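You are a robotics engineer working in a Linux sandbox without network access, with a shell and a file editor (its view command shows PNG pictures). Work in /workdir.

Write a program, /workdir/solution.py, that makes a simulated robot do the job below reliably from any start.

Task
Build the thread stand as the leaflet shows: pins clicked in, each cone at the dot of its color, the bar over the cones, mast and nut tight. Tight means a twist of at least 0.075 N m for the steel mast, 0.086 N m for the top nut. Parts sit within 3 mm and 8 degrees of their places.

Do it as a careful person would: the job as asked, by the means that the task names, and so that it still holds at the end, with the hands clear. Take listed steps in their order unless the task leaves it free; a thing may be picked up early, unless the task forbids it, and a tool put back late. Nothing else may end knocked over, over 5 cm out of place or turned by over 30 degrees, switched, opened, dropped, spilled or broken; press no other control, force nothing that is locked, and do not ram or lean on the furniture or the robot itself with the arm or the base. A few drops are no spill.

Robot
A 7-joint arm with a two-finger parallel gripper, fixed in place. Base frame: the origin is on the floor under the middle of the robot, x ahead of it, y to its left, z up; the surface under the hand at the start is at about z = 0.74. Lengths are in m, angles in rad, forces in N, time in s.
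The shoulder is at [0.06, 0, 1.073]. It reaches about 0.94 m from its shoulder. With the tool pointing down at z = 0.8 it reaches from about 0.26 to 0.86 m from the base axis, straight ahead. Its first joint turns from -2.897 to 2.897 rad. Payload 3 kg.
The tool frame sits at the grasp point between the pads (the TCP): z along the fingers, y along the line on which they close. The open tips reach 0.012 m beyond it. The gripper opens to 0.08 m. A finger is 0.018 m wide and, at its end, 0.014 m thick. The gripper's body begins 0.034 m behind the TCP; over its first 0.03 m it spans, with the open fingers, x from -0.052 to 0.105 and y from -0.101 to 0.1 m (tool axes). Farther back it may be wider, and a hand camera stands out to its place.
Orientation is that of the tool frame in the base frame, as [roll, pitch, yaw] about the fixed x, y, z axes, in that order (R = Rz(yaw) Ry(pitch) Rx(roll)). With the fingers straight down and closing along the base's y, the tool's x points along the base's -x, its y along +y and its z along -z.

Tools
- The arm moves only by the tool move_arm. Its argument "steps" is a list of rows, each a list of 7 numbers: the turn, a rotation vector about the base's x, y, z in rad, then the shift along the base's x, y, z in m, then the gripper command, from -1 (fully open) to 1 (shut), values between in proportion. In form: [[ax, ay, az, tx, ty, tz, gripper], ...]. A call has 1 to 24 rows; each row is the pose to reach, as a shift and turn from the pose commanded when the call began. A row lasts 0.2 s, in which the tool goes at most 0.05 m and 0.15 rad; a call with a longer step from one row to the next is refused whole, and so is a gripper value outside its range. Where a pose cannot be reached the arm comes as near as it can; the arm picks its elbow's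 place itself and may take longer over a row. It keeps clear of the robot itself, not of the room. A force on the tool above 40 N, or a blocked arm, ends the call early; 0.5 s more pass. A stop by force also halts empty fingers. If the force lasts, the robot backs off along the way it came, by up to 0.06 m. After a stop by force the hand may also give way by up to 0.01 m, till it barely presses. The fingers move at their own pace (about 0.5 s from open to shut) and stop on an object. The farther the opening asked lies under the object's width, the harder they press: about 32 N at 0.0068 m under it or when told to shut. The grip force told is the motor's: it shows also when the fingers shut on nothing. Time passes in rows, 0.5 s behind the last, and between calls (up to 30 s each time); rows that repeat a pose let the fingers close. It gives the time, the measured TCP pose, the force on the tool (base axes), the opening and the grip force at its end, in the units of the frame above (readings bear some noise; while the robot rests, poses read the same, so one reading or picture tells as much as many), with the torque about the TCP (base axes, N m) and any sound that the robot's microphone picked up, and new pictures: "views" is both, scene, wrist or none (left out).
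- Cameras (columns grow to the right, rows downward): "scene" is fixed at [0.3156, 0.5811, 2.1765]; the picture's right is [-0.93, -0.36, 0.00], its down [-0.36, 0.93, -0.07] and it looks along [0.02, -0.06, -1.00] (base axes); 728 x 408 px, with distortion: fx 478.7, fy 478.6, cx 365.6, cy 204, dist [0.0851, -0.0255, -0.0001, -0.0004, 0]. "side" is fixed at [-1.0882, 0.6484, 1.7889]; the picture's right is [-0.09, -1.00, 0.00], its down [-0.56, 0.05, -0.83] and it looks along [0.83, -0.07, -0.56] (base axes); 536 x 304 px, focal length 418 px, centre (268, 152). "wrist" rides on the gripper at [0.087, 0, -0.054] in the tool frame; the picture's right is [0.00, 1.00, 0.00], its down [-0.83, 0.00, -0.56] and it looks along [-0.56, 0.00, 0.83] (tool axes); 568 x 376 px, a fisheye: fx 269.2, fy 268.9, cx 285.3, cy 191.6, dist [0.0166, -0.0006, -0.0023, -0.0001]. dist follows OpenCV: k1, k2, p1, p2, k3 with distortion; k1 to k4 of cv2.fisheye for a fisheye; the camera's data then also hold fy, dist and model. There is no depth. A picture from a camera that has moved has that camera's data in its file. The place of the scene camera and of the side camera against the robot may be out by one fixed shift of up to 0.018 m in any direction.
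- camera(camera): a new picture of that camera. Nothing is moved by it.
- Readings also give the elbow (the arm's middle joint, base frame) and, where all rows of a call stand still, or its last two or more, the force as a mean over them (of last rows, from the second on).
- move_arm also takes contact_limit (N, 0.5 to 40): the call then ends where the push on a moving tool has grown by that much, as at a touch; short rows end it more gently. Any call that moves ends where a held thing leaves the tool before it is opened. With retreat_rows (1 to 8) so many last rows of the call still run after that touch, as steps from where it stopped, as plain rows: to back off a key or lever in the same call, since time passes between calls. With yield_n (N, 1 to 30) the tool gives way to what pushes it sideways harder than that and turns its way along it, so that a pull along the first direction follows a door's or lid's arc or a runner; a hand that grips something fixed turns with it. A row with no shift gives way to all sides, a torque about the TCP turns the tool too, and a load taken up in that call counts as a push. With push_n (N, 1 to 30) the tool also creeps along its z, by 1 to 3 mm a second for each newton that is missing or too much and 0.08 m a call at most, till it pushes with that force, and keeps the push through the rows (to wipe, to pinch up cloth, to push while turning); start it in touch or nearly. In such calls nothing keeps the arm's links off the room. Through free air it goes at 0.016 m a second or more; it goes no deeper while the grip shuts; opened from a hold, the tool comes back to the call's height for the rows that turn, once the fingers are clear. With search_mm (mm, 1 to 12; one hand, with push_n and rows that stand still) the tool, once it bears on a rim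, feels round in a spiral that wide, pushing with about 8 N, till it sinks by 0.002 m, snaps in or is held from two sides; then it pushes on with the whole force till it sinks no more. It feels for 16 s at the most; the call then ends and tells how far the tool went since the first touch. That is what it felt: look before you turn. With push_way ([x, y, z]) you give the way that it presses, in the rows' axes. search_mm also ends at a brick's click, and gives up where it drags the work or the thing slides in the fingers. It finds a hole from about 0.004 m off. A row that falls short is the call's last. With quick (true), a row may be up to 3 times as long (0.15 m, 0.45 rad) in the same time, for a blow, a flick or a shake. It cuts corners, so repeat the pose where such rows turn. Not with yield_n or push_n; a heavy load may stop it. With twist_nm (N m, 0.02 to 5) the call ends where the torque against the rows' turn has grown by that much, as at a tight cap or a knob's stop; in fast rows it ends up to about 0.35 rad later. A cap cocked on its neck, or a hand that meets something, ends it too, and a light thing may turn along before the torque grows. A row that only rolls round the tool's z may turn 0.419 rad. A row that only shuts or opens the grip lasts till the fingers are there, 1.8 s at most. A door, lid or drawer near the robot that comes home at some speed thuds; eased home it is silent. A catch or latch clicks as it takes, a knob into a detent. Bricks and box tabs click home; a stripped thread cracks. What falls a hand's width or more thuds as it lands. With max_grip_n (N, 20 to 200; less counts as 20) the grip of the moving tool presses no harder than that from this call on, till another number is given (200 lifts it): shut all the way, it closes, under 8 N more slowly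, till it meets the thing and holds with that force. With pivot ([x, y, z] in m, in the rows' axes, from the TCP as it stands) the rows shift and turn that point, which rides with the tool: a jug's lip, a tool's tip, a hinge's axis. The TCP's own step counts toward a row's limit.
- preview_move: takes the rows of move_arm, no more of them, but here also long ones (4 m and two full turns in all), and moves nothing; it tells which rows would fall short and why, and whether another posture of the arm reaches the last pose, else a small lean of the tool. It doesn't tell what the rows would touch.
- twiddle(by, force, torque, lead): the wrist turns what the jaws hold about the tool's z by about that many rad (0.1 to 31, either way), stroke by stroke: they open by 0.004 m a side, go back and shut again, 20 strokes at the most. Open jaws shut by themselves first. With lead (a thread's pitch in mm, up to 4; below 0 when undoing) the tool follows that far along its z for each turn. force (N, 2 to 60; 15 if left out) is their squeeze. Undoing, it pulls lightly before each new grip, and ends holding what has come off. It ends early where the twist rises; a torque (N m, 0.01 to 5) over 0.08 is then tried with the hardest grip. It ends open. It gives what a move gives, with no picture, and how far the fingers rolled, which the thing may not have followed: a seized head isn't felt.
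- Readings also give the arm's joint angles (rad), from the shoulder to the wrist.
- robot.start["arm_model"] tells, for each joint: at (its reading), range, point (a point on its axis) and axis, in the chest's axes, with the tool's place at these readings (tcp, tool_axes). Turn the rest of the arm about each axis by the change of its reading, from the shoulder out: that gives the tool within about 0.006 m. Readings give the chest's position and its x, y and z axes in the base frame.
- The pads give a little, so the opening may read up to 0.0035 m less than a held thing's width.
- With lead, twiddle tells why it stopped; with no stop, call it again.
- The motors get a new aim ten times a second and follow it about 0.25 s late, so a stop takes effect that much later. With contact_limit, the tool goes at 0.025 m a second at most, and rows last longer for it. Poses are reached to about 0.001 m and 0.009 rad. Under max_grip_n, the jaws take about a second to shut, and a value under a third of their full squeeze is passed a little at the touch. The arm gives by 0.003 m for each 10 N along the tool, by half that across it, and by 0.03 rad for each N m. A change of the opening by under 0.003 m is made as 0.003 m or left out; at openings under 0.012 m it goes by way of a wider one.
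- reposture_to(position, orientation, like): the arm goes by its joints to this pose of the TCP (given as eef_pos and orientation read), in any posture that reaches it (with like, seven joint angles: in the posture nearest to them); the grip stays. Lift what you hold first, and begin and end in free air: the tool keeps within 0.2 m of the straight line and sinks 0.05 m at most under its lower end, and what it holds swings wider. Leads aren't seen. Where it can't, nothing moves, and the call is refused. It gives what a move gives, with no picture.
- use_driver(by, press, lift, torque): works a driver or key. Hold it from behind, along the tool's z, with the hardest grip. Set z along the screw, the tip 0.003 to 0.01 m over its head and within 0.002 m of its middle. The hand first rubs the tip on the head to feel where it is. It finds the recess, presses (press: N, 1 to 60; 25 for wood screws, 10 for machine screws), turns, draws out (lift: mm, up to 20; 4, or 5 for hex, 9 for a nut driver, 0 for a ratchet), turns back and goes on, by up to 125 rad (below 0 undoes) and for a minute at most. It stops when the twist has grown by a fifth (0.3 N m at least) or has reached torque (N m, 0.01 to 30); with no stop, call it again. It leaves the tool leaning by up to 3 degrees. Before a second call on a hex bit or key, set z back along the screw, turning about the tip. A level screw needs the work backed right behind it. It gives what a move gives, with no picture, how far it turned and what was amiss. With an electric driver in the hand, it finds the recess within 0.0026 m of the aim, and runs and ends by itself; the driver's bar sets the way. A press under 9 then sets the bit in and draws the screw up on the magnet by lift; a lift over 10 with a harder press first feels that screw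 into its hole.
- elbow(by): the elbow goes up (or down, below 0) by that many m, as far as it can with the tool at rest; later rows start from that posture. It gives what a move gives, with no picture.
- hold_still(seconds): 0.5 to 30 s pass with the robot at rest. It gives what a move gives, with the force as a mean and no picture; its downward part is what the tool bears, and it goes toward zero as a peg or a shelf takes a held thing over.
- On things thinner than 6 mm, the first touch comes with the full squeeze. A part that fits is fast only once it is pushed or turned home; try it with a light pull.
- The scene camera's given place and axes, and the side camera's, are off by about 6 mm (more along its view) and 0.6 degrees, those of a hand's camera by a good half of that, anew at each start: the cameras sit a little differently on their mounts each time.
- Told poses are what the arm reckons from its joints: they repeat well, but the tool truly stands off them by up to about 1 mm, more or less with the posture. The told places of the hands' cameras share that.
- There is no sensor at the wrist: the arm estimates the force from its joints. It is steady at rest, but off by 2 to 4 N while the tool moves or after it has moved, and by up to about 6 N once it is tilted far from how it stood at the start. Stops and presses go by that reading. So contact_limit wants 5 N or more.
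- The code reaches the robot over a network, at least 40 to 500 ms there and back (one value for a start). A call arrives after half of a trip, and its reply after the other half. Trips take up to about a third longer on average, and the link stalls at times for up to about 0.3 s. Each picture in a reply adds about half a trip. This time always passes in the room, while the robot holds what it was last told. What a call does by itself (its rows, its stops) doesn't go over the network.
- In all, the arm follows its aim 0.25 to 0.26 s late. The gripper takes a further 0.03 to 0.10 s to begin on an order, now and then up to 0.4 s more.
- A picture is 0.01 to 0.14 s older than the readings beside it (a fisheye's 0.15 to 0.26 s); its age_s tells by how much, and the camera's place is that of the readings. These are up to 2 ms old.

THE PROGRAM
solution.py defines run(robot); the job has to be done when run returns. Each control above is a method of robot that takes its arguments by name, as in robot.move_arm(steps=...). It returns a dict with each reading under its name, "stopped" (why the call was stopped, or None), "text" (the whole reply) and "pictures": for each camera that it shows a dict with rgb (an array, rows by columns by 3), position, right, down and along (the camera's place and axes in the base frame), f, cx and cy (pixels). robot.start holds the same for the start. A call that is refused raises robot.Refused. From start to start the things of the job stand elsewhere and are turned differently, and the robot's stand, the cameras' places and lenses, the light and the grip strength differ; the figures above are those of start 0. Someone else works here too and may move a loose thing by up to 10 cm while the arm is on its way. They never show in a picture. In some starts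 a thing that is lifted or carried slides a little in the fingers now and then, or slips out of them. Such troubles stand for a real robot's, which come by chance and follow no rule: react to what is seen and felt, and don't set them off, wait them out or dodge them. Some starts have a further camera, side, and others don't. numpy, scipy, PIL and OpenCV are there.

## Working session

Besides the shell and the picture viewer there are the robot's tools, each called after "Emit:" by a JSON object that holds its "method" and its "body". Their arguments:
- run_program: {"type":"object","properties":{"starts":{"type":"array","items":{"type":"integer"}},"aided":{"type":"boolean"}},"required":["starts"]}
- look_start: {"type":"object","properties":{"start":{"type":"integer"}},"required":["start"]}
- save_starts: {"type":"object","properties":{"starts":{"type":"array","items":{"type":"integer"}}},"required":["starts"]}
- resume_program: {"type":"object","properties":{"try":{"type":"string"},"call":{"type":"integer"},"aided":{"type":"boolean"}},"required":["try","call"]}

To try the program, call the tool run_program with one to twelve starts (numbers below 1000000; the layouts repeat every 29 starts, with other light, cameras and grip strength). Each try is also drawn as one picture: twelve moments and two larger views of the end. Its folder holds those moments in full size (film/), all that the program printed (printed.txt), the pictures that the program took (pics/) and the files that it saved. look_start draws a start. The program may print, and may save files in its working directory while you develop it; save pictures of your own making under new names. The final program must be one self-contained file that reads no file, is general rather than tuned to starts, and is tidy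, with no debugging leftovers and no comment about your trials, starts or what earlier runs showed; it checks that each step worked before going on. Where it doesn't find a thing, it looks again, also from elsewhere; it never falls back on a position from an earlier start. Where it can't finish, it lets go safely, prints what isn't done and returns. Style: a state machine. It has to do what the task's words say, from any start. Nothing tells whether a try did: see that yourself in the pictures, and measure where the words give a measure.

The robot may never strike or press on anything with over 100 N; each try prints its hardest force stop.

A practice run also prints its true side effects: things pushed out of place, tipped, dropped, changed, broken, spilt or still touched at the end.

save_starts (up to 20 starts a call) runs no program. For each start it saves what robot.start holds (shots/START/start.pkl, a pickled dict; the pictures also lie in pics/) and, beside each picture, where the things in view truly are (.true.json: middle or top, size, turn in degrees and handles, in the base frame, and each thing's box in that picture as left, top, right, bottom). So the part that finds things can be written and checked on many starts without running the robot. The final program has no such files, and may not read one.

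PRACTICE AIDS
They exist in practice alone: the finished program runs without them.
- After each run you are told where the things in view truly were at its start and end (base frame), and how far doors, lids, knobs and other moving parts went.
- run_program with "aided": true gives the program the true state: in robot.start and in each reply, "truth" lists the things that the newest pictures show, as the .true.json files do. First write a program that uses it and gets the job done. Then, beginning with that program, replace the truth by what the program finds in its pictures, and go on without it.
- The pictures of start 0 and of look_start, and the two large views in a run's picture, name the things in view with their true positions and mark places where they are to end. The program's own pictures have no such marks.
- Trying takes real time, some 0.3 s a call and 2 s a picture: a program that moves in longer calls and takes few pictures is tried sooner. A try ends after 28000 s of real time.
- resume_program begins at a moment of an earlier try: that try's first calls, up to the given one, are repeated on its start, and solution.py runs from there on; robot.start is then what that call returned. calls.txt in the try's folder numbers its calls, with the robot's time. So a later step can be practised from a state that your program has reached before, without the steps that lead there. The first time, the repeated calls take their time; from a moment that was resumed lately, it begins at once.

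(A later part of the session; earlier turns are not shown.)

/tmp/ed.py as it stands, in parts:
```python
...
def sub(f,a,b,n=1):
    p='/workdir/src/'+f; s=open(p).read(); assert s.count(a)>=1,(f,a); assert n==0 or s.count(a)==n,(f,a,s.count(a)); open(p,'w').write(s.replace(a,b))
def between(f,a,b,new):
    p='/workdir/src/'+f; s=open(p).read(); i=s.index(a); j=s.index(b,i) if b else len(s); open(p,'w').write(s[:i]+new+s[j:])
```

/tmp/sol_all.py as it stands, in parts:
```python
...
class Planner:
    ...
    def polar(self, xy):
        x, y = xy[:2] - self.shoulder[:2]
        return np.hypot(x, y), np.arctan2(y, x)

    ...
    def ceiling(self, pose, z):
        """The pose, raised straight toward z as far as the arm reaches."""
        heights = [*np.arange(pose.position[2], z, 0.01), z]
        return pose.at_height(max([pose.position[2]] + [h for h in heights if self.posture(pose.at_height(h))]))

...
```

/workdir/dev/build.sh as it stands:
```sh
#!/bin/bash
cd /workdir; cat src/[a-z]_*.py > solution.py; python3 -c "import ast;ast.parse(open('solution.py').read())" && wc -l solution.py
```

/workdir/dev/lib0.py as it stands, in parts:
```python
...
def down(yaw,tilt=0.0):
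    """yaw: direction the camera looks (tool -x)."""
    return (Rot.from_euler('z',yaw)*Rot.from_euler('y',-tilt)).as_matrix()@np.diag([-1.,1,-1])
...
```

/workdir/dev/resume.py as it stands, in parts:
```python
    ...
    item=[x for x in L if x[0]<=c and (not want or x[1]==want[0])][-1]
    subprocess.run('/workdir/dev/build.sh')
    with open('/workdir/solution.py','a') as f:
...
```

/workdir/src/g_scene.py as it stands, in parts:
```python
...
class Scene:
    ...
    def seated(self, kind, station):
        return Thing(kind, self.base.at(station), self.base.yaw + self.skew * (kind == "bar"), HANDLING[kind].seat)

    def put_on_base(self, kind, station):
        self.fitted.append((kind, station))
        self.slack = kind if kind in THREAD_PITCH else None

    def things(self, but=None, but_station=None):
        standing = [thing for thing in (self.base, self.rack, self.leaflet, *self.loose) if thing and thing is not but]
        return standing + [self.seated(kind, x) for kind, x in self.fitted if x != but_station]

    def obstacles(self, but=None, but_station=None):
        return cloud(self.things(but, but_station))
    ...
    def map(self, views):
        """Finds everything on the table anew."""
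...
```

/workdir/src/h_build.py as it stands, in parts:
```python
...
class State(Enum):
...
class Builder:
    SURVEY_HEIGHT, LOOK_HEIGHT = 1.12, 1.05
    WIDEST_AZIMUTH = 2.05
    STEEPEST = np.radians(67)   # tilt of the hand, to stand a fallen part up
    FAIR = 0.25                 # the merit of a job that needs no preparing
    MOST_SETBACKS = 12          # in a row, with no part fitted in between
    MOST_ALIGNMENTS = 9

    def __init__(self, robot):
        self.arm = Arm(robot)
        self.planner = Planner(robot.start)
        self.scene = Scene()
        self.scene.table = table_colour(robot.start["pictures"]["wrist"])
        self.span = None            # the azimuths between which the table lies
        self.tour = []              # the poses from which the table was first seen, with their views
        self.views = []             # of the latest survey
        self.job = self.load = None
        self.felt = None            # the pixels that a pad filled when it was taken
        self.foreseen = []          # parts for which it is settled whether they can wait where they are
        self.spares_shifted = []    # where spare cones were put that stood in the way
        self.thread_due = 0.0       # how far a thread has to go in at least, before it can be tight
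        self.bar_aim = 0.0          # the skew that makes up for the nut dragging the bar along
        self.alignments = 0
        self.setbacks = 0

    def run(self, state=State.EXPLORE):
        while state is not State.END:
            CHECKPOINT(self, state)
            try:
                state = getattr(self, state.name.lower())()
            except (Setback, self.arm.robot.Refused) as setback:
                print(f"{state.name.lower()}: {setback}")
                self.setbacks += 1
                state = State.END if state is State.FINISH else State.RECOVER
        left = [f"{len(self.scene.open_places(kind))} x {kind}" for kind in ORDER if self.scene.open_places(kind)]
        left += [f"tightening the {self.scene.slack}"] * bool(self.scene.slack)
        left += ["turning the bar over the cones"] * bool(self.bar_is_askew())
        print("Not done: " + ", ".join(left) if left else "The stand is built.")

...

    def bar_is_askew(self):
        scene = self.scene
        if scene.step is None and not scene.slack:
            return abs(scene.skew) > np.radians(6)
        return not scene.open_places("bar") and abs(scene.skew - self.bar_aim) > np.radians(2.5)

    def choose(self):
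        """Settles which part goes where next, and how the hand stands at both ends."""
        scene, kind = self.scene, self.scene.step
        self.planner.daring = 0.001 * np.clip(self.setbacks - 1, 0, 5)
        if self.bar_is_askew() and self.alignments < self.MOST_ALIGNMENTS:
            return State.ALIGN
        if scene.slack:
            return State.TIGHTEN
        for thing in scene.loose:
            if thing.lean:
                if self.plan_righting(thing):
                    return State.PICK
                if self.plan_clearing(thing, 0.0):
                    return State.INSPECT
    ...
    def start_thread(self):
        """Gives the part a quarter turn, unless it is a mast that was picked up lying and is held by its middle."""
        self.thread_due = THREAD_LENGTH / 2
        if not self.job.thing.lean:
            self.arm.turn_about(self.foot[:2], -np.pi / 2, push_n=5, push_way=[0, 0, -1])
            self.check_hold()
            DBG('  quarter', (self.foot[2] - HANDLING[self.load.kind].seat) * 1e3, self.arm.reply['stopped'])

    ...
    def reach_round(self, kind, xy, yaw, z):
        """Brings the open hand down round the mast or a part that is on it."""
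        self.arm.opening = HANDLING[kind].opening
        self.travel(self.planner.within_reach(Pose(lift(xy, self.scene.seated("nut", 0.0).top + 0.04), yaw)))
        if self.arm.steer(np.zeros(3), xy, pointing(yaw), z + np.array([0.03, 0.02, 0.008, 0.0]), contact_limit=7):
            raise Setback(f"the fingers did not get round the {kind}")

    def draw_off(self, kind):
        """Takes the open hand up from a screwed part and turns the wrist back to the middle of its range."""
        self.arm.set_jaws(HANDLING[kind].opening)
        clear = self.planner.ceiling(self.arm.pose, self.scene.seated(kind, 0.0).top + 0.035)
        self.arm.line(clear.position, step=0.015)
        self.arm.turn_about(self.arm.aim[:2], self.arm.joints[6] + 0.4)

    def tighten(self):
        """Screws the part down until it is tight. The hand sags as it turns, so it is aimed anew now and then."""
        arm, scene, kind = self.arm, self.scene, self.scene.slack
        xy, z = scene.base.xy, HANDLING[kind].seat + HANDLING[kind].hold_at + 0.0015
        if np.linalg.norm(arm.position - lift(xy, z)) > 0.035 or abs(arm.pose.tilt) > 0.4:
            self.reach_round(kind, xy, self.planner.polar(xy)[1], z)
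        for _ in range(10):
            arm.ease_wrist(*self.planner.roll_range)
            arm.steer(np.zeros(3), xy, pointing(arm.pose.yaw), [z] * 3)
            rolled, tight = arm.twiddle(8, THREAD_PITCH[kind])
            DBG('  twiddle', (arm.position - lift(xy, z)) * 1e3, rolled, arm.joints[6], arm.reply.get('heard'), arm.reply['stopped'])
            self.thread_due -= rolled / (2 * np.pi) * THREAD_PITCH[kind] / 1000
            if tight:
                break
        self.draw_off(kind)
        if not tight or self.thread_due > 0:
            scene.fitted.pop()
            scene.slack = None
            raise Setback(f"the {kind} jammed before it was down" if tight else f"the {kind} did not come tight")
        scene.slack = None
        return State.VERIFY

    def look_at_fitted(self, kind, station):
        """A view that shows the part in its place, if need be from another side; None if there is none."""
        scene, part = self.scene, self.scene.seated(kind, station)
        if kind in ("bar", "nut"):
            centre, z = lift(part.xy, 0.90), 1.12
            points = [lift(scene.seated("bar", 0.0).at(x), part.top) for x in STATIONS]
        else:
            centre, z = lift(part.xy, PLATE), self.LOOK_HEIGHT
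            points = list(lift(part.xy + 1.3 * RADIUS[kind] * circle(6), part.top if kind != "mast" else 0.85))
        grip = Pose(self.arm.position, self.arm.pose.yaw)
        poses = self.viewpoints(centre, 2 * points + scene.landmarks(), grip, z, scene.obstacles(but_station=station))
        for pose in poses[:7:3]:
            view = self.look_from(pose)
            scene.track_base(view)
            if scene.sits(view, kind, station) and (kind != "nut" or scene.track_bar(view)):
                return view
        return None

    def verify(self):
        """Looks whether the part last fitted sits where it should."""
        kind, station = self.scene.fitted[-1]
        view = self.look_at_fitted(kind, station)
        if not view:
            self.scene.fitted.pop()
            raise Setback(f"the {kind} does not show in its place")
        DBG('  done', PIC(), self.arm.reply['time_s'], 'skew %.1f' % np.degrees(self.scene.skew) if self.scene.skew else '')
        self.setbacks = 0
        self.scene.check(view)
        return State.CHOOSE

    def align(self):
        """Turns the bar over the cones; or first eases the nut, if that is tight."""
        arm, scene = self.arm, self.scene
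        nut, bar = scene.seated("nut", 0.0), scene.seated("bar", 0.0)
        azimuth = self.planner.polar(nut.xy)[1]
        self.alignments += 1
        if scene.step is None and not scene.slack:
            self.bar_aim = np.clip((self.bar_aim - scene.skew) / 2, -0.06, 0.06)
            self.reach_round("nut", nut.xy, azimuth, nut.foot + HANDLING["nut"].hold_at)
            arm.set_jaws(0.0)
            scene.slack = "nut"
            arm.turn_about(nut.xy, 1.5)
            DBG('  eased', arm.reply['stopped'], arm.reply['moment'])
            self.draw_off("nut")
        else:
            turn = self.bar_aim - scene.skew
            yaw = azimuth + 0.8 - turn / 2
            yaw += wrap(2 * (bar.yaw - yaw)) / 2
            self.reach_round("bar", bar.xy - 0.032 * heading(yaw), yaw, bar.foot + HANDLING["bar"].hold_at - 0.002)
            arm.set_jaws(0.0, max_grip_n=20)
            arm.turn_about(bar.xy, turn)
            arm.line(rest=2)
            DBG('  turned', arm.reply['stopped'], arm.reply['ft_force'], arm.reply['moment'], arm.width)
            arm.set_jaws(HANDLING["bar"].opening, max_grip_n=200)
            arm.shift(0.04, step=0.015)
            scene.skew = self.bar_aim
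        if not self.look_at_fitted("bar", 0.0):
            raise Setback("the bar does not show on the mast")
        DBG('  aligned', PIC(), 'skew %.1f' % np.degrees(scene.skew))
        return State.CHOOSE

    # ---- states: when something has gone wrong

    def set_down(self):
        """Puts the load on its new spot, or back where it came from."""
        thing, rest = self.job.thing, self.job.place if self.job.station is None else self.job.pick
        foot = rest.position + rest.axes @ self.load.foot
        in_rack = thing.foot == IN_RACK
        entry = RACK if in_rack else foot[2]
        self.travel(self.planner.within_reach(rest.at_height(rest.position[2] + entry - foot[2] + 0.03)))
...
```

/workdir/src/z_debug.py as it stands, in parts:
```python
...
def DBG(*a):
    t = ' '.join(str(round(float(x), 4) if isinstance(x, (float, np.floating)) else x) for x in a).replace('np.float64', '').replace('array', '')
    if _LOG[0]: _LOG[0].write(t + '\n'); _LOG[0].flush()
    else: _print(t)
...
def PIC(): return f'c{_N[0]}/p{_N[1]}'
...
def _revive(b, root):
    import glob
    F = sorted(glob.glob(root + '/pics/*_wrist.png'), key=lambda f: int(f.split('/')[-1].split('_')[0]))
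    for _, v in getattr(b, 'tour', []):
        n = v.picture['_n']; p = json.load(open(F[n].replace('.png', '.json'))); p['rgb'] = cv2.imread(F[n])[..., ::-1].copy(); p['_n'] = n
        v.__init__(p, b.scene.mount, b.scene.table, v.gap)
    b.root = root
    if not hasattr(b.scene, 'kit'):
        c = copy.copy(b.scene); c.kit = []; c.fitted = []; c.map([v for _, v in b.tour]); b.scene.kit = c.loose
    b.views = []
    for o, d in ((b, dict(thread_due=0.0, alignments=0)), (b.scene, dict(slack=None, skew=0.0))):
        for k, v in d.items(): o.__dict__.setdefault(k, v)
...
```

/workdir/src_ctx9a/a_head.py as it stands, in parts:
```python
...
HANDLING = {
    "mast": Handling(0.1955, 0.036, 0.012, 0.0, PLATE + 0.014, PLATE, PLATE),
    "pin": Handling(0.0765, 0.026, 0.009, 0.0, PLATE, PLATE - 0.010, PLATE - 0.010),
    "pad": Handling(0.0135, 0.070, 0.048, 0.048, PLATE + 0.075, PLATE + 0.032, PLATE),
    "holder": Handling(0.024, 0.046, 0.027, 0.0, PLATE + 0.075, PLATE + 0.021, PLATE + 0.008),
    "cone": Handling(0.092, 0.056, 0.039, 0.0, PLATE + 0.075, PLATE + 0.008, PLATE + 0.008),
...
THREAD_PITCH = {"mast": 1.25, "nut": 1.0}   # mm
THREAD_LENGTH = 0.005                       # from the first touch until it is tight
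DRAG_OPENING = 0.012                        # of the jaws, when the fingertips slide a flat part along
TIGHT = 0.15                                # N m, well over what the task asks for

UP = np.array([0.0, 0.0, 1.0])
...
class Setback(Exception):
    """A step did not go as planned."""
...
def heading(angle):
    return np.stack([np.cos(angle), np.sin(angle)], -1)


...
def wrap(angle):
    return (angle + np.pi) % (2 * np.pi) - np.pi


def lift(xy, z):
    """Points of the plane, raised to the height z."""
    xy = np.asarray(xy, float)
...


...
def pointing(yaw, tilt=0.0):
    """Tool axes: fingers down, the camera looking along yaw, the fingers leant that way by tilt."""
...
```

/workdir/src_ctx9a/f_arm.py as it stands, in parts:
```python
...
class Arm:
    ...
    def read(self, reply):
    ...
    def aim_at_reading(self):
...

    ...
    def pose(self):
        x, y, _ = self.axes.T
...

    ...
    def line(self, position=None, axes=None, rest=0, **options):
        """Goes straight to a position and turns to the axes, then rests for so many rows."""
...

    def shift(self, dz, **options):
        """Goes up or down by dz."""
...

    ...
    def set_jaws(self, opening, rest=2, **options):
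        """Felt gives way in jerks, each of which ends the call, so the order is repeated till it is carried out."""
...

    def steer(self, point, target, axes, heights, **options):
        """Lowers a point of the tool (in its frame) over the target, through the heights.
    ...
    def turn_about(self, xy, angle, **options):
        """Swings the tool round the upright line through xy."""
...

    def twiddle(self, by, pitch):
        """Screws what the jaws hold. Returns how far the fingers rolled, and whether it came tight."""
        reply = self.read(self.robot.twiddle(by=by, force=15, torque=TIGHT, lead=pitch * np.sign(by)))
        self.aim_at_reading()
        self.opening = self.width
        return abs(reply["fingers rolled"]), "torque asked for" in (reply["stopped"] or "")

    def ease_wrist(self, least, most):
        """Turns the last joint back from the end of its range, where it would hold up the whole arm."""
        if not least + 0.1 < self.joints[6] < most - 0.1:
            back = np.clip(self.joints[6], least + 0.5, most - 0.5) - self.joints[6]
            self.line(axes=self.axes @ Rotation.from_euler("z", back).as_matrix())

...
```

Emit:
{"method": "run_program", "body": {"starts": [24,20,22,33]}}

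```text
start 24: the program ran to its end; ended at 780 s after 240 calls; force stops 0; side effects: none; picture: runs/043_start24/film.png
truly, at the start (base frame, m): thread stand base middle [0.573, 0.238, 0.754], turned -43.0 degrees; felt pad middle [0.338, 0.276, 0.744], turned -58.0 degrees; cone holder middle [0.459, 0.037, 0.756], turned -54.0 degrees; yellow thread cone middle [0.904, -0.07, 0.796], turned -172.0 degrees; felt pad middle [0.285, 0.396, 0.744], turned -55.0 degrees; cone holder middle [0.373, 0.49, 0.756], turned -164.0 degrees; green thread cone middle [0.737, 0.046, 0.796], turned -58.0 degrees; felt pad middle [0.616, 0.371, 0.744], turned 40.0 degrees; cone holder middle [0.444, 0.411, 0.756], turned 168.0 degrees; red thread cone middle [0.671, -0.004, 0.796], turned 143.0 degrees; felt pad middle [0.196, 0.513, 0.744], turned 62.0 degrees; cone holder middle [0.801, 0.128, 0.756], turned 62.0 degrees; blue thread cone middle [0.767, 0.208, 0.796], turned -32.0 degrees; thread guide bar middle [0.46, 0.13, 0.745], turned -39.0 degrees; spool pin middle [0.45, 0.516, 0.788], turned -44.0 degrees; spool pin middle [0.419, 0.546, 0.788], turned -44.0 degrees
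truly, at the end (base frame, m): thread stand base middle [0.573, 0.238, 0.754], turned -44.0 degrees; felt pad middle [0.338, 0.276, 0.744], turned -58.0 degrees; cone holder middle [0.459, 0.037, 0.756], turned -54.0 degrees; yellow thread cone middle [0.904, -0.07, 0.796], turned -172.0 degrees; felt pad middle [0.285, 0.396, 0.744], turned -55.0 degrees; cone holder middle [0.373, 0.49, 0.756], turned -164.0 degrees; green thread cone middle [0.737, 0.046, 0.796], turned -58.0 degrees; felt pad middle [0.616, 0.371, 0.744], turned 40.0 degrees; cone holder middle [0.444, 0.411, 0.756], turned 168.0 degrees; red thread cone middle [0.671, -0.004, 0.796], turned 143.0 degrees; felt pad middle [0.196, 0.513, 0.744], turned 62.0 degrees; cone holder middle [0.801, 0.128, 0.756], turned 62.0 degrees; blue thread cone middle [0.767, 0.208, 0.796], turned -32.0 degrees; thread guide bar middle [0.573, 0.238, 0.964], turned 134.0 degrees; spool pin middle [0.45, 0.516, 0.788], turned -44.0 degrees; spool pin middle [0.419, 0.546, 0.788], turned -44.0 degrees

start 20: the program ran to its end; ended at 1943 s after 398 calls; force stops 0; side effects: none; picture: runs/043_start20/film.png
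truly, at the start (base frame, m): thread stand base middle [0.657, 0.398, 0.754], turned 135.0 degrees; felt pad middle [0.563, 0.269, 0.744], turned 53.0 degrees; cone holder middle [0.294, 0.424, 0.756], turned -88.0 degrees; yellow thread cone middle [0.788, 0.065, 0.796], turned 20.0 degrees; felt pad middle [0.142, 0.525, 0.744], turned 156.0 degrees; cone holder middle [0.385, 0.466, 0.756], turned 36.0 degrees; green thread cone middle [0.728, 0.185, 0.796], turned -49.0 degrees; felt pad middle [0.467, 0.391, 0.744], turned 54.0 degrees; cone holder middle [0.49, 0.29, 0.756], turned 118.0 degrees; red thread cone middle [0.601, 0.088, 0.796], turned -69.0 degrees; felt pad middle [0.218, 0.652, 0.744], turned -150.0 degrees; cone holder middle [0.598, 0.193, 0.756], turned -150.0 degrees; blue thread cone middle [0.812, 0.213, 0.796], turned 61.0 degrees; thread guide bar middle [0.441, 0.235, 0.745], turned -50.0 degrees; spool pin middle [0.452, 0.598, 0.788], turned -50.0 degrees; spool pin middle [0.425, 0.63, 0.788], turned -50.0 degrees
truly, at the end (base frame, m): thread stand base middle [0.657, 0.398, 0.754], turned 130.0 degrees; felt pad middle [0.563, 0.269, 0.744], turned 53.0 degrees; cone holder middle [0.294, 0.424, 0.756], turned -88.0 degrees; yellow thread cone middle [0.788, 0.065, 0.796], turned 20.0 degrees; felt pad middle [0.142, 0.525, 0.744], turned 156.0 degrees; cone holder middle [0.385, 0.466, 0.756], turned 36.0 degrees; green thread cone middle [0.728, 0.185, 0.796], turned -49.0 degrees; felt pad middle [0.467, 0.391, 0.744], turned 54.0 degrees; cone holder middle [0.49, 0.29, 0.756], turned 118.0 degrees; red thread cone middle [0.601, 0.088, 0.796], turned -69.0 degrees; felt pad middle [0.218, 0.652, 0.744], turned -150.0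 degrees; cone holder middle [0.598, 0.193, 0.756], turned -150.0 degrees; blue thread cone middle [0.812, 0.213, 0.796], turned 61.0 degrees; thread guide bar middle [0.657, 0.398, 0.964], turned 130.0 degrees; spool pin middle [0.452, 0.598, 0.788], turned -50.0 degrees; spool pin middle [0.425, 0.63, 0.788], turned -50.0 degrees

start 22: the program ran to its end; ended at 994 s after 279 calls; force stops 0; side effects: none; picture: runs/043_start22/film.png
truly, at the start (base frame, m): thread stand base middle [0.577, 0.363, 0.754], turned -42.0 degrees; felt pad middle [0.23, 0.522, 0.744], turned -40.0 degrees; cone holder middle [0.391, 0.311, 0.756], turned 146.0 degrees; yellow thread cone middle [0.815, 0.02, 0.796], turned 159.0 degrees; felt pad middle [0.129, 0.624, 0.744], turned 178.0 degrees; cone holder middle [0.244, 0.405, 0.756], turned -17.0 degrees; green thread cone middle [0.712, 0.147, 0.796], turned -173.0 degrees; felt pad middle [0.519, 0.649, 0.744], turned 113.0 degrees; cone holder middle [0.623, 0.498, 0.756], turned -104.0 degrees; red thread cone middle [0.6, 0.168, 0.796], turned 63.0 degrees; felt pad middle [0.367, 0.487, 0.744], turned 54.0 degrees; cone holder middle [0.627, 0.012, 0.756], turned 161.0 degrees; blue thread cone middle [0.793, 0.188, 0.796], turned -119.0 degrees; thread guide bar middle [0.413, 0.219, 0.745], turned -46.0 degrees; spool pin middle [0.456, 0.562, 0.788], turned -45.0 degrees; spool pin middle [0.426, 0.592, 0.788], turned -45.0 degrees
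truly, at the end (base frame, m): thread stand base middle [0.576, 0.362, 0.754], turned -42.0 degrees; felt pad middle [0.23, 0.522, 0.744], turned -40.0 degrees; cone holder middle [0.391, 0.311, 0.756], turned 146.0 degrees; yellow thread cone middle [0.815, 0.02, 0.796], turned 159.0 degrees; felt pad middle [0.129, 0.624, 0.744], turned 178.0 degrees; cone holder middle [0.244, 0.405, 0.756], turned -17.0 degrees; green thread cone middle [0.712, 0.147, 0.796], turned -173.0 degrees; felt pad middle [0.519, 0.649, 0.744], turned 113.0 degrees; cone holder middle [0.623, 0.498, 0.756], turned -104.0 degrees; red thread cone middle [0.6, 0.168, 0.796], turned 63.0 degrees; felt pad middle [0.367, 0.487, 0.744], turned 54.0 degrees; cone holder middle [0.627, 0.012, 0.756], turned 161.0 degrees; blue thread cone middle [0.793, 0.188, 0.796], turned -119.0 degrees; thread guide bar middle [0.576, 0.363, 0.964], turned 141.0 degrees; spool pin middle [0.456, 0.562, 0.788], turned -45.0 degrees; spool pin middle [0.426, 0.592, 0.788], turned -45.0 degrees

start 33: the program ran to its end; ended at 1470 s after 345 calls; force stops 0; side effects: none; picture: runs/043_start33/film.png
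truly, at the start (base frame, m): thread stand base middle [0.402, 0.423, 0.754], turned -44.0 degrees; felt pad middle [0.178, 0.559, 0.744], turned -154.0 degrees; cone holder middle [0.523, 0.609, 0.756], turned -133.0 degrees; yellow thread cone middle [0.67, 0.086, 0.796], turned -125.0 degrees; felt pad middle [-0.006, 0.644, 0.744], turned 152.0 degrees; cone holder middle [0.473, 0.507, 0.756], turned -93.0 degrees; green thread cone middle [0.592, 0.252, 0.796], turned -59.0 degrees; felt pad middle [0.061, 0.543, 0.744], turned 8.0 degrees; cone holder middle [0.296, 0.385, 0.756], turned -75.0 degrees; red thread cone middle [0.509, 0.201, 0.796], turned -65.0 degrees; felt pad middle [0.113, 0.683, 0.744], turned 96.0 degrees; cone holder middle [0.552, 0.461, 0.756], turned -71.0 degrees; blue thread cone middle [0.679, 0.411, 0.796], turned -9.0 degrees; thread guide bar middle [0.225, 0.349, 0.745], turned 128.0 degrees; spool pin middle [0.405, 0.649, 0.788], turned -51.0 degrees; spool pin middle [0.379, 0.682, 0.788], turned -51.0 degrees
truly, at the end (base frame, m): thread stand base middle [0.396, 0.418, 0.754], turned -49.0 degrees; felt pad middle [0.178, 0.559, 0.744], turned -154.0 degrees; cone holder middle [0.523, 0.609, 0.756], turned -133.0 degrees; yellow thread cone middle [0.67, 0.086, 0.796], turned -125.0 degrees; felt pad middle [-0.006, 0.644, 0.744], turned 152.0 degrees; cone holder middle [0.473, 0.507, 0.756], turned -93.0 degrees; green thread cone middle [0.592, 0.252, 0.796], turned -59.0 degrees; felt pad middle [0.061, 0.543, 0.744], turned 8.0 degrees; cone holder middle [0.296, 0.385, 0.756], turned -75.0 degrees; red thread cone middle [0.509, 0.201, 0.796], turned -65.0 degrees; felt pad middle [0.113, 0.683, 0.744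], turned 96.0 degrees; cone holder middle [0.552, 0.461, 0.756], turned -71.0 degrees; blue thread cone middle [0.679, 0.411, 0.796], turned -9.0 degrees; thread guide bar middle [0.396, 0.419, 0.964], turned 130.0 degrees; spool pin middle [0.405, 0.649, 0.788], turned -51.0 degrees; spool pin middle [0.379, 0.682, 0.788], turned -51.0 degrees
```

```bash
cd /workdir && for r in runs/043_*; do echo $r; grep -E "torques|twiddle|skew|>>>|!!|eased" $r/debug.txt | sed -E 's/the twist at the wrist rose to the torque asked for/TIGHT/; s/ None//g; s/  */ /g; s/twiddle/tw/; s/c[0-9]+\/p[0-9]+//' | cut -c1-110 | tr '\n' '|'; echo; done
```

```text
runs/043_start20
torques 3 0.45 0.15| tw [-0.24 0.02 -1.4 ] 7.994 -0.222| tw [-0.34 0.22 -1.2 ] 7.994 1.442| tw [ 0.06 -0.18 -1.2 ] 7.994 0.134| tw [-0.74 1.12 1.8 ] 7.994 1.759| tw [-1.04 -0.78 1.8 ] 7.994 0.417| tw [-0.44 3.02 2.7 ] 7.994 -0.901| tw [0.66 0.82 0. ] 7.994 0.702| tw [1.56 6.02 2. ] 7.994 -0.628| tw [2.36 1.32 2.5 ] 7.994 0.99| tw [-0.14 2.82 1.6 ] 7.994 -0.344|>>> the mast did not come tight| tw [-0.34 -0.17 0.1 ] 2.164 -0.644 it turns too hard, or the strokes slip, at about 0.36 N m| tw [0.16 0.83 1.1 ] 2.862 -0.702 it turns too hard, or the strokes slip, at about 0.33 N m| tw [-0.34 -0.27 1.8 ] 2.862 -0.625 it turns too hard, or the strokes slip, at about 0.42 N m| tw [-0.34 0.33 1.2 ] 2.862 -0.55 it turns too hard, or the strokes slip, at about 0.35 N m| tw [-0.54 0.53 1.6 ] 2.688 -0.668 it turns too hard, or the strokes slip, at about 0.39 N m| tw [-0.14 0.63 2.2 ] 2.862 -0.641 it turns too hard, or the strokes slip, at about 0.41 N m| tw [-0.34 -0.17 1.3 ] 2.862 -0.611 it turns too hard, or the strokes slip, at about 0.43 N m| tw [-0.44 0.33 1.7 ] 2.862 -0.56 it turns too hard, or the strokes slip, at about 0.35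 N m| tw [-0.64 0.43 1.4 ] 2.688 -0.689 it turns too hard, or the strokes slip, at about 0.39 N m| tw [-0.84 -0.27 0.8 ] 3.299 -0.206 it turns too hard, or the strokes slip, at about 0.42 N m|>>> the mast did not come tight| tw [0.08 0.18 0.8 ] 2.164 -0.635 it turns too hard, or the strokes slip, at about 0.30 N m| tw [-0.02 0.58 2.6 ] 2.862 -0.552 it turns too hard, or the strokes slip, at about 0.35 N m| tw [-0.02 -0.02 0.4 ] 2.688 -0.656 it turns too hard, or the strokes slip, at about 0.42 N m| tw [0.18 0.98 0.9 ] 2.862 -0.609 it turns too hard, or the strokes slip, at about 0.43 N m| tw [0.18 0.38 1.4 ] 2.862 -0.571 TIGHT| done  1449.3 skew 0.3| tw [-0.35 0.34 -2.3 ] 7.994 -0.393| tw [-0.15 0.04 -1.6 ] 7.994 1.223| tw [-0.55 0.04 -0.4 ] 7.994 -0.12| tw [-0.35 0.34 -1. ] 7.994 1.506| tw [-0.15 -0.26 -1.1 ] 3.997 -1.283 TIGHT| done  1707.3 skew 0.6| eased [-0.11, 0.69, 0.03]| aligned  skew 86.5| aligned  skew 11.8| aligned  skew 0.4| tw [-0.85 0.25 0.1 ] 0.017 0.208 TIGHT| done  1825.2 skew 0.8| eased [0.05, 0.37, -0.01]| aligned  skew 86.6| aligned  skew 11.4| aligned  skew 0.7| tw [-0.64 0.28 -0.2 ] 0.035 0.204 TIGHT| done  1943.2 skew 0.2|
runs/043_start22
torques 0 0.2 0.13| tw [-0.26 0.15 -1.6 ] 7.994 -0.284| tw [-0.06 -0.55 -0.7 ] 7.994 1.414| tw [-0.26 -0.15 -2.3 ] 7.313 -0.482 TIGHT| !! 76 move_arm stopped in row 4: the held thing left the tool; the commanded pose is now the measured one|>>> the bar slipped out of the fingers| done  514.4 skew 0.3| tw [-0.3 0.16 -0.9 ] 7.994 -0.211| tw [-0.9 0.16 -0.6 ] 7.994 1.475| tw [-1. -0.64 -0.7 ] 7.994 0.096| tw [-0.2 -0.44 -1.6 ] 7.994 1.773| tw [-0.1 -0.34 -1.4 ] 4.102 -1.054 TIGHT| done  766.7 skew 3.2| eased [0.31, -0.16, -0.23]| aligned  skew 89.0| aligned  skew 11.8| aligned  skew -0.3| tw [-0.33 0.32 -0.3 ] 0.035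 0.141 TIGHT| done  880.2 skew 2.0| eased [0.17, -0.11, -0.14]| aligned  skew 87.7| aligned  skew 12.2| aligned  skew 0.1| tw [-0.41 0.38 0.7 ] 0.035 0.112 TIGHT| done  994.0 skew 2.7|
runs/043_start24
torques 2 0.3 0.15| tw [ 0.03 -0.11 -0.9 ] 7.994 -0.332| tw [ 0.13 -0.31 -1.3 ] 7.994 1.374| tw [-0.17 0.39 -1.4 ] 7.994 0.066| tw [-0.07 0.19 1.1 ] 2.007 -0.92 TIGHT| done  357.4 skew 0.4| tw [-0.7 -0.39 -1.9 ] 7.994 -0.201| tw [ 0.4 0.01 -1.3 ] 7.994 1.508| tw [ 0.1 0.11 -2.1 ] 7.994 0.105| tw [ 0.2 -0.09 -1.5 ] 7.994 -1.307| tw [ 0.1 0.71 -0.7 ] 3.927 -1.101 TIGHT| done  585.7 skew -2.8| eased [-0.35, 0.19, -0.08]| aligned  skew 82.8| aligned  skew 11.7| aligned  skew 0.0| tw [ 0.22 -0.05 0.6 ] 0.035 0.183 TIGHT| done  682.8 skew -2.0| eased [-0.27, 0.44, 0.14]| aligned  skew 83.9| aligned  skew 11.6| aligned  skew 0.5| tw [-0.07 -0.1 -0.1 ] 0.035 0.215 TIGHT| done  779.9 skew -2.1|
runs/043_start33
torques 1 0.25 0.13| tw [ 0.08 -0.87 -1.9 ] 7.994 -0.429| tw [ 0.18 -0.07 -2.7 ] 7.994 1.302| tw [ 0.18 -0.47 -0.6 ] 7.994 -0.101| tw [-0.02 -0.87 0.8 ] 2.897 -0.15 it turns too hard, or the strokes slip, at about 0.19 N m| tw [0.38 0.23 0.4 ] 2.164 -0.677 it turns too hard, or the strokes slip, at about 0.23 N m| tw [0.58 0.23 0.7 ] 2.688 -0.925 it turns too hard, or the strokes slip, at about 0.18 N m| tw [ 7.48 -1.07 1.5 ] 7.994 0.754| tw [ -4.72 -10.47 1.9 ] 7.051 0.55 it turns too hard, or the strokes slip, at about 0.22 N m| tw [-4.42 -5.77 1.6 ] 7.994 -0.855| tw [-0.72 -1.47 0.5 ] 7.994 0.86|>>> the mast did not come tight| tw [ 0.13 -0. -0.1 ] 4.189 1.243 TIGHT| done  822.0 skew 0.1| tw [ 0.24 -0.25 -1.9 ] 7.994 -0.374| tw [-0.26 0.25 -2.2 ] 7.994 1.368| tw [ 0.14 -0.25 -0.6 ] 7.994 -0.051| tw [ 0.54 -0.15 -2. ] 7.994 1.663| tw [ 0.34 -0.15 -0.4 ] 3.648 -1.639 TIGHT|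 done  1228.2 skew 1.1| eased [-0.15, -0.01, 0.18]| aligned  skew 81.6| aligned  skew 11.2| aligned  skew 0.2| tw [ 0.21 0.03 -0.3 ] 0.035 0.108 TIGHT| done  1348.7 skew -1.2| eased [0.11, -0.01, 0.1]| aligned  skew 81.6| aligned  skew 11.4| aligned  skew 0.6| tw [ 0.28 -0.07 -0.1 ] 0.035 0.115 TIGHT| done  1469.4 skew -1.1|
```

```bash
cd /workdir && cat > /tmp/e22.py <<'E'
import sys; sys.path.insert(0,'/workdir/dev')
from ed import *
g='g_scene.py'; h='h_build.py'
sub(g,'''        self.slack = kind if kind in THREAD_PITCH else None
''','''        self.slack = kind if kind in THREAD_PITCH else None

    def doubt_last(self):
        """Takes the part last put on the base off the map."""
        self.fitted.pop()
        self.slack = None
''')
sub(h,'''        self.thread_due = 0.0       # how far a thread has to go in at least, before it can be tight
        self.bar_aim = 0.0          # the skew that makes up for the nut dragging the bar along
''','''        self.screwed = 0.0          # how far the latest thread has gone in
''')
sub(h,'MOST_ALIGNMENTS = 9','MOST_ALIGNMENTS = 6')
between(h,'    def bar_is_askew','    def choose','')
sub(h,'''        if self.bar_is_askew() and self.alignments < self.MOST_ALIGNMENTS:
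''','''        if "nut" in (kind, scene.slack) and abs(scene.skew) > np.radians(2.5) and self.alignments < self.MOST_ALIGNMENTS:
''')
sub(h,'bool(self.bar_is_askew())','bool(abs(self.scene.skew) > np.radians(8))')
sub(h,'''        self.thread_due = THREAD_LENGTH / 2
''','''        self.screwed = 0.0
''')
between(h,'    def draw_off(','    def look_at_fitted','''    def tighten(self):
        """Screws the part down. It pauses just short of the thread's end, while the bar can still be turned."""
        arm, scene, kind = self.arm, self.scene, self.scene.slack
        xy, z = scene.base.xy, HANDLING[kind].seat + HANDLING[kind].hold_at + 0.0015
        if np.linalg.norm(arm.position - lift(xy, z)) > 0.035 or abs(arm.pose.tilt) > 0.4:
            self.reach_round(kind, xy, self.planner.polar(xy)[1], z)
        for _ in range(4):
            # The hand sags as it turns, so it is aimed anew after every few strokes.
            arm.ease_wrist(*self.planner.roll_range)
            arm.steer(np.zeros(3), xy, pointing(arm.pose.yaw), [z] * 3)
            rolled, twist = arm.twiddle(8, THREAD_PITCH[kind])
            DBG('  twiddle', (arm.position - lift(xy, z)) * 1e3, rolled, arm.reply.get('heard'), arm.reply['stopped'])
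            self.screwed += rolled / (2 * np.pi) * THREAD_PITCH[kind] / 1000
            if twist >= TIGHT_ENOUGH:
                scene.slack = None
                break
        arm.set_jaws(HANDLING[kind].opening)
        arm.line(self.planner.ceiling(arm.pose, scene.seated(kind, 0.0).top + 0.035).position, step=0.015)
        arm.turn_about(arm.aim[:2], arm.joints[6] + 0.4)
        if scene.slack and self.screwed > 3 * THREAD_LENGTH:
            scene.doubt_last()
            raise Setback(f"the {kind} does not come tight")
        if not scene.slack and self.screwed < THREAD_LENGTH / 2:
            scene.doubt_last()
            raise Setback(f"the {kind} jammed before it was down")
        return State.VERIFY

''')
sub(h,'''        if not view:
            self.scene.fitted.pop()
''','''        if not view:
            self.scene.doubt_last()
''')
between(h,'    def align(self):','    # ---- states: when something','''    def align(self):
        """Turns the bar on the mast until it is over the cones."""
        arm, scene, bar = self.arm, self.scene, self.scene.seated("bar", 0.0)
        self.alignments += 1
        yaw = self.planner.polar(bar.xy)[1] + 0.8 + scene.skew / 2
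        yaw += wrap(2 * (bar.yaw - yaw)) / 2
        self.reach_round("bar", bar.xy - 0.032 * heading(yaw), yaw, bar.foot + HANDLING["bar"].hold_at - 0.002)
        arm.set_jaws(0.0, max_grip_n=20)
        arm.turn_about(bar.xy, -scene.skew)
        arm.line(rest=2)
        arm.set_jaws(HANDLING["bar"].opening, max_grip_n=200)
        arm.shift(0.04, step=0.015)
        scene.skew = 0.0
        if not self.look_at_fitted("bar", 0.0):
            raise Setback("the bar does not show on the mast")
        DBG('  aligned', PIC(), 'skew %.1f' % np.degrees(scene.skew))
        return State.CHOOSE

''')
between('f_arm.py','    def twiddle(','    def ease_wrist','''    def twiddle(self, by, pitch):
        """Screws in what is between the jaws. Returns how far the fingers rolled, and the twist that ended it."""
        reply = self.read(self.robot.twiddle(by=by, force=15, torque=TIGHT, lead=pitch))
        self.aim_at_reading()
        self.opening = self.width
        why = reply["stopped"] or ""
        slipped = re.search(r"at about ([\\d.]+) N m", why)
        return abs(reply["fingers rolled"]), TIGHT if "torque asked for" in why else float(slipped[1]) if slipped else 0.0

''')
sub('a_head.py','''TIGHT = 0.15                                # N m, well over what the task asks for
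''','''TIGHT, TIGHT_ENOUGH = 0.15, 0.11            # N m: aimed at, and accepted where the jaws slip; the task asks for less
''')
sub('z_debug.py','thread_due=0.0','screwed=0.005')
E
python3 /tmp/e22.py; python3 dev/resume.py 040_start26 360 SURVEY until=440
```

```text
2606 solution.py
resume at call 353 SURVEY
```

Emit:
{"method": "resume_program", "body": {"try": "040_start26", "call": 353}}

```text
start 26: the program ran to its end; ended at 1495 s after 87 calls; force stops 0; side effects: none; picture: runs/044_start26/film.png
truly, at the start (base frame, m): thread stand base middle [0.488, 0.276, 0.754], turned -45.0 degrees; felt pad middle [0.195, 0.316, 0.744], turned -35.0 degrees; cone holder middle [0.618, 0.286, 0.756], turned -131.0 degrees; yellow thread cone middle [0.713, -0.026, 0.796], turned -10.0 degrees; felt pad middle [0.234, 0.727, 0.744], turned 102.0 degrees; cone holder middle [0.664, 0.251, 0.756], turned 146.0 degrees; green thread cone middle [0.637, 0.07, 0.796], turned -30.0 degrees; felt pad middle [0.321, 0.423, 0.744], turned -53.0 degrees; cone holder middle [0.485, 0.12, 0.756], turned -167.0 degrees; red thread cone middle [0.535, -0.022, 0.796], turned 14.0 degrees; felt pad middle [0.201, 0.502, 0.744], turned -50.0 degrees; cone holder middle [0.379, 0.208, 0.756], turned -173.0 degrees; blue thread cone middle [0.709, 0.153, 0.796], turned -103.0 degrees; thread guide bar middle [0.344, 0.163, 0.745], turned -43.0 degrees; spool pin middle [0.439, 0.555, 0.788], turned -41.0 degrees; spool pin middle [0.407, 0.583, 0.788], turned -41.0 degrees
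truly, at the end (base frame, m): thread stand base middle [0.488, 0.276, 0.754], turned -45.0 degrees; felt pad middle [0.195, 0.316, 0.744], turned -35.0 degrees; cone holder middle [0.618, 0.286, 0.756], turned -131.0 degrees; yellow thread cone middle [0.713, -0.026, 0.796], turned -10.0 degrees; felt pad middle [0.399, 0.364, 0.758], turned 137.0 degrees; cone holder middle [0.664, 0.251, 0.756], turned 146.0 degrees; green thread cone middle [0.637, 0.07, 0.796], turned -30.0 degrees; felt pad middle [0.527, 0.237, 0.758], turned -169.0 degrees; cone holder middle [0.485, 0.12, 0.756], turned -167.0 degrees; red thread cone middle [0.535, -0.022, 0.796], turned 14.0 degrees; felt pad middle [0.448, 0.315, 0.758], turned -45.0 degrees; cone holder middle [0.379, 0.208, 0.756], turned -173.0 degrees; blue thread cone middle [0.709, 0.153, 0.796], turned -103.0 degrees; thread guide bar middle [0.344, 0.163, 0.745], turned -43.0 degrees; spool pin middle [0.576, 0.187, 0.787], turned -126.0 degrees; spool pin middle [0.448, 0.314, 0.787], turned -51.0 degrees
```

```bash
cd /workdir && r=$(ls -d runs/* | tail -1); echo $r; grep -v unw $r/debug.txt | cut -c1-130 | head -30
```

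```text
runs/044_start26
survey c389/p30 base(0.486,0.276,-45) rack(0.370,0.612,140) leaf(0.656,0.389,312) bar(0.344,0.165,138) cone(0.708,0.154) cone(0.71
  push down -5.0 [-1.4, -0.4, -1.7] None
  sits [0.27 0.41]
  sits [0.01 0.22]
  sits [0.58 0.22]
  sits [-0.24  0.57]
  sits [-0.07  0.8 ]
  sits [-0.19  0.56]
  sits [0.05 1.1 ]
  sits [-1.73  0.95]
  sits [-0.77  0.68]
  sits [-0.8   1.01]
  sits [-0.24  0.58]
  sits [-0.09  0.43]
  sits [-0.37  0.59]
  sits [0.06 0.7 ]
  sits [0.37 0.91]
  sits [0.62 0.11]
  sits [0.55 0.34]
  sits [0.18 0.36]
  sits [-0.29  0.09]
survey c432/p61 base(0.486,0.276,-45) rack(0.370,0.612,140) leaf(0.656,0.387,312) bar(0.340,0.167,138) cone(0.635,0.071) cone(0.70
== pad 0.125 from [0.19 0.32] r 0.34 tilt -20/-20 lean 0 merit 0.85 rel 53 -> -75 
  seen [ 0.13 -1.09]
  redness 0.7207 12
  there True c436/p64
```

```bash
cd /workdir && dev/build.sh && cp -r src src_ctx9b && df -h /workdir | tail -1; free -m | head -2; nproc
```

```text
2606 solution.py
/dev/vda        252G  3.8G   78G   5% /
               total        used        free      shared  buff/cache   available
Mem:            3984         347        3585          13         282        3636
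2
```

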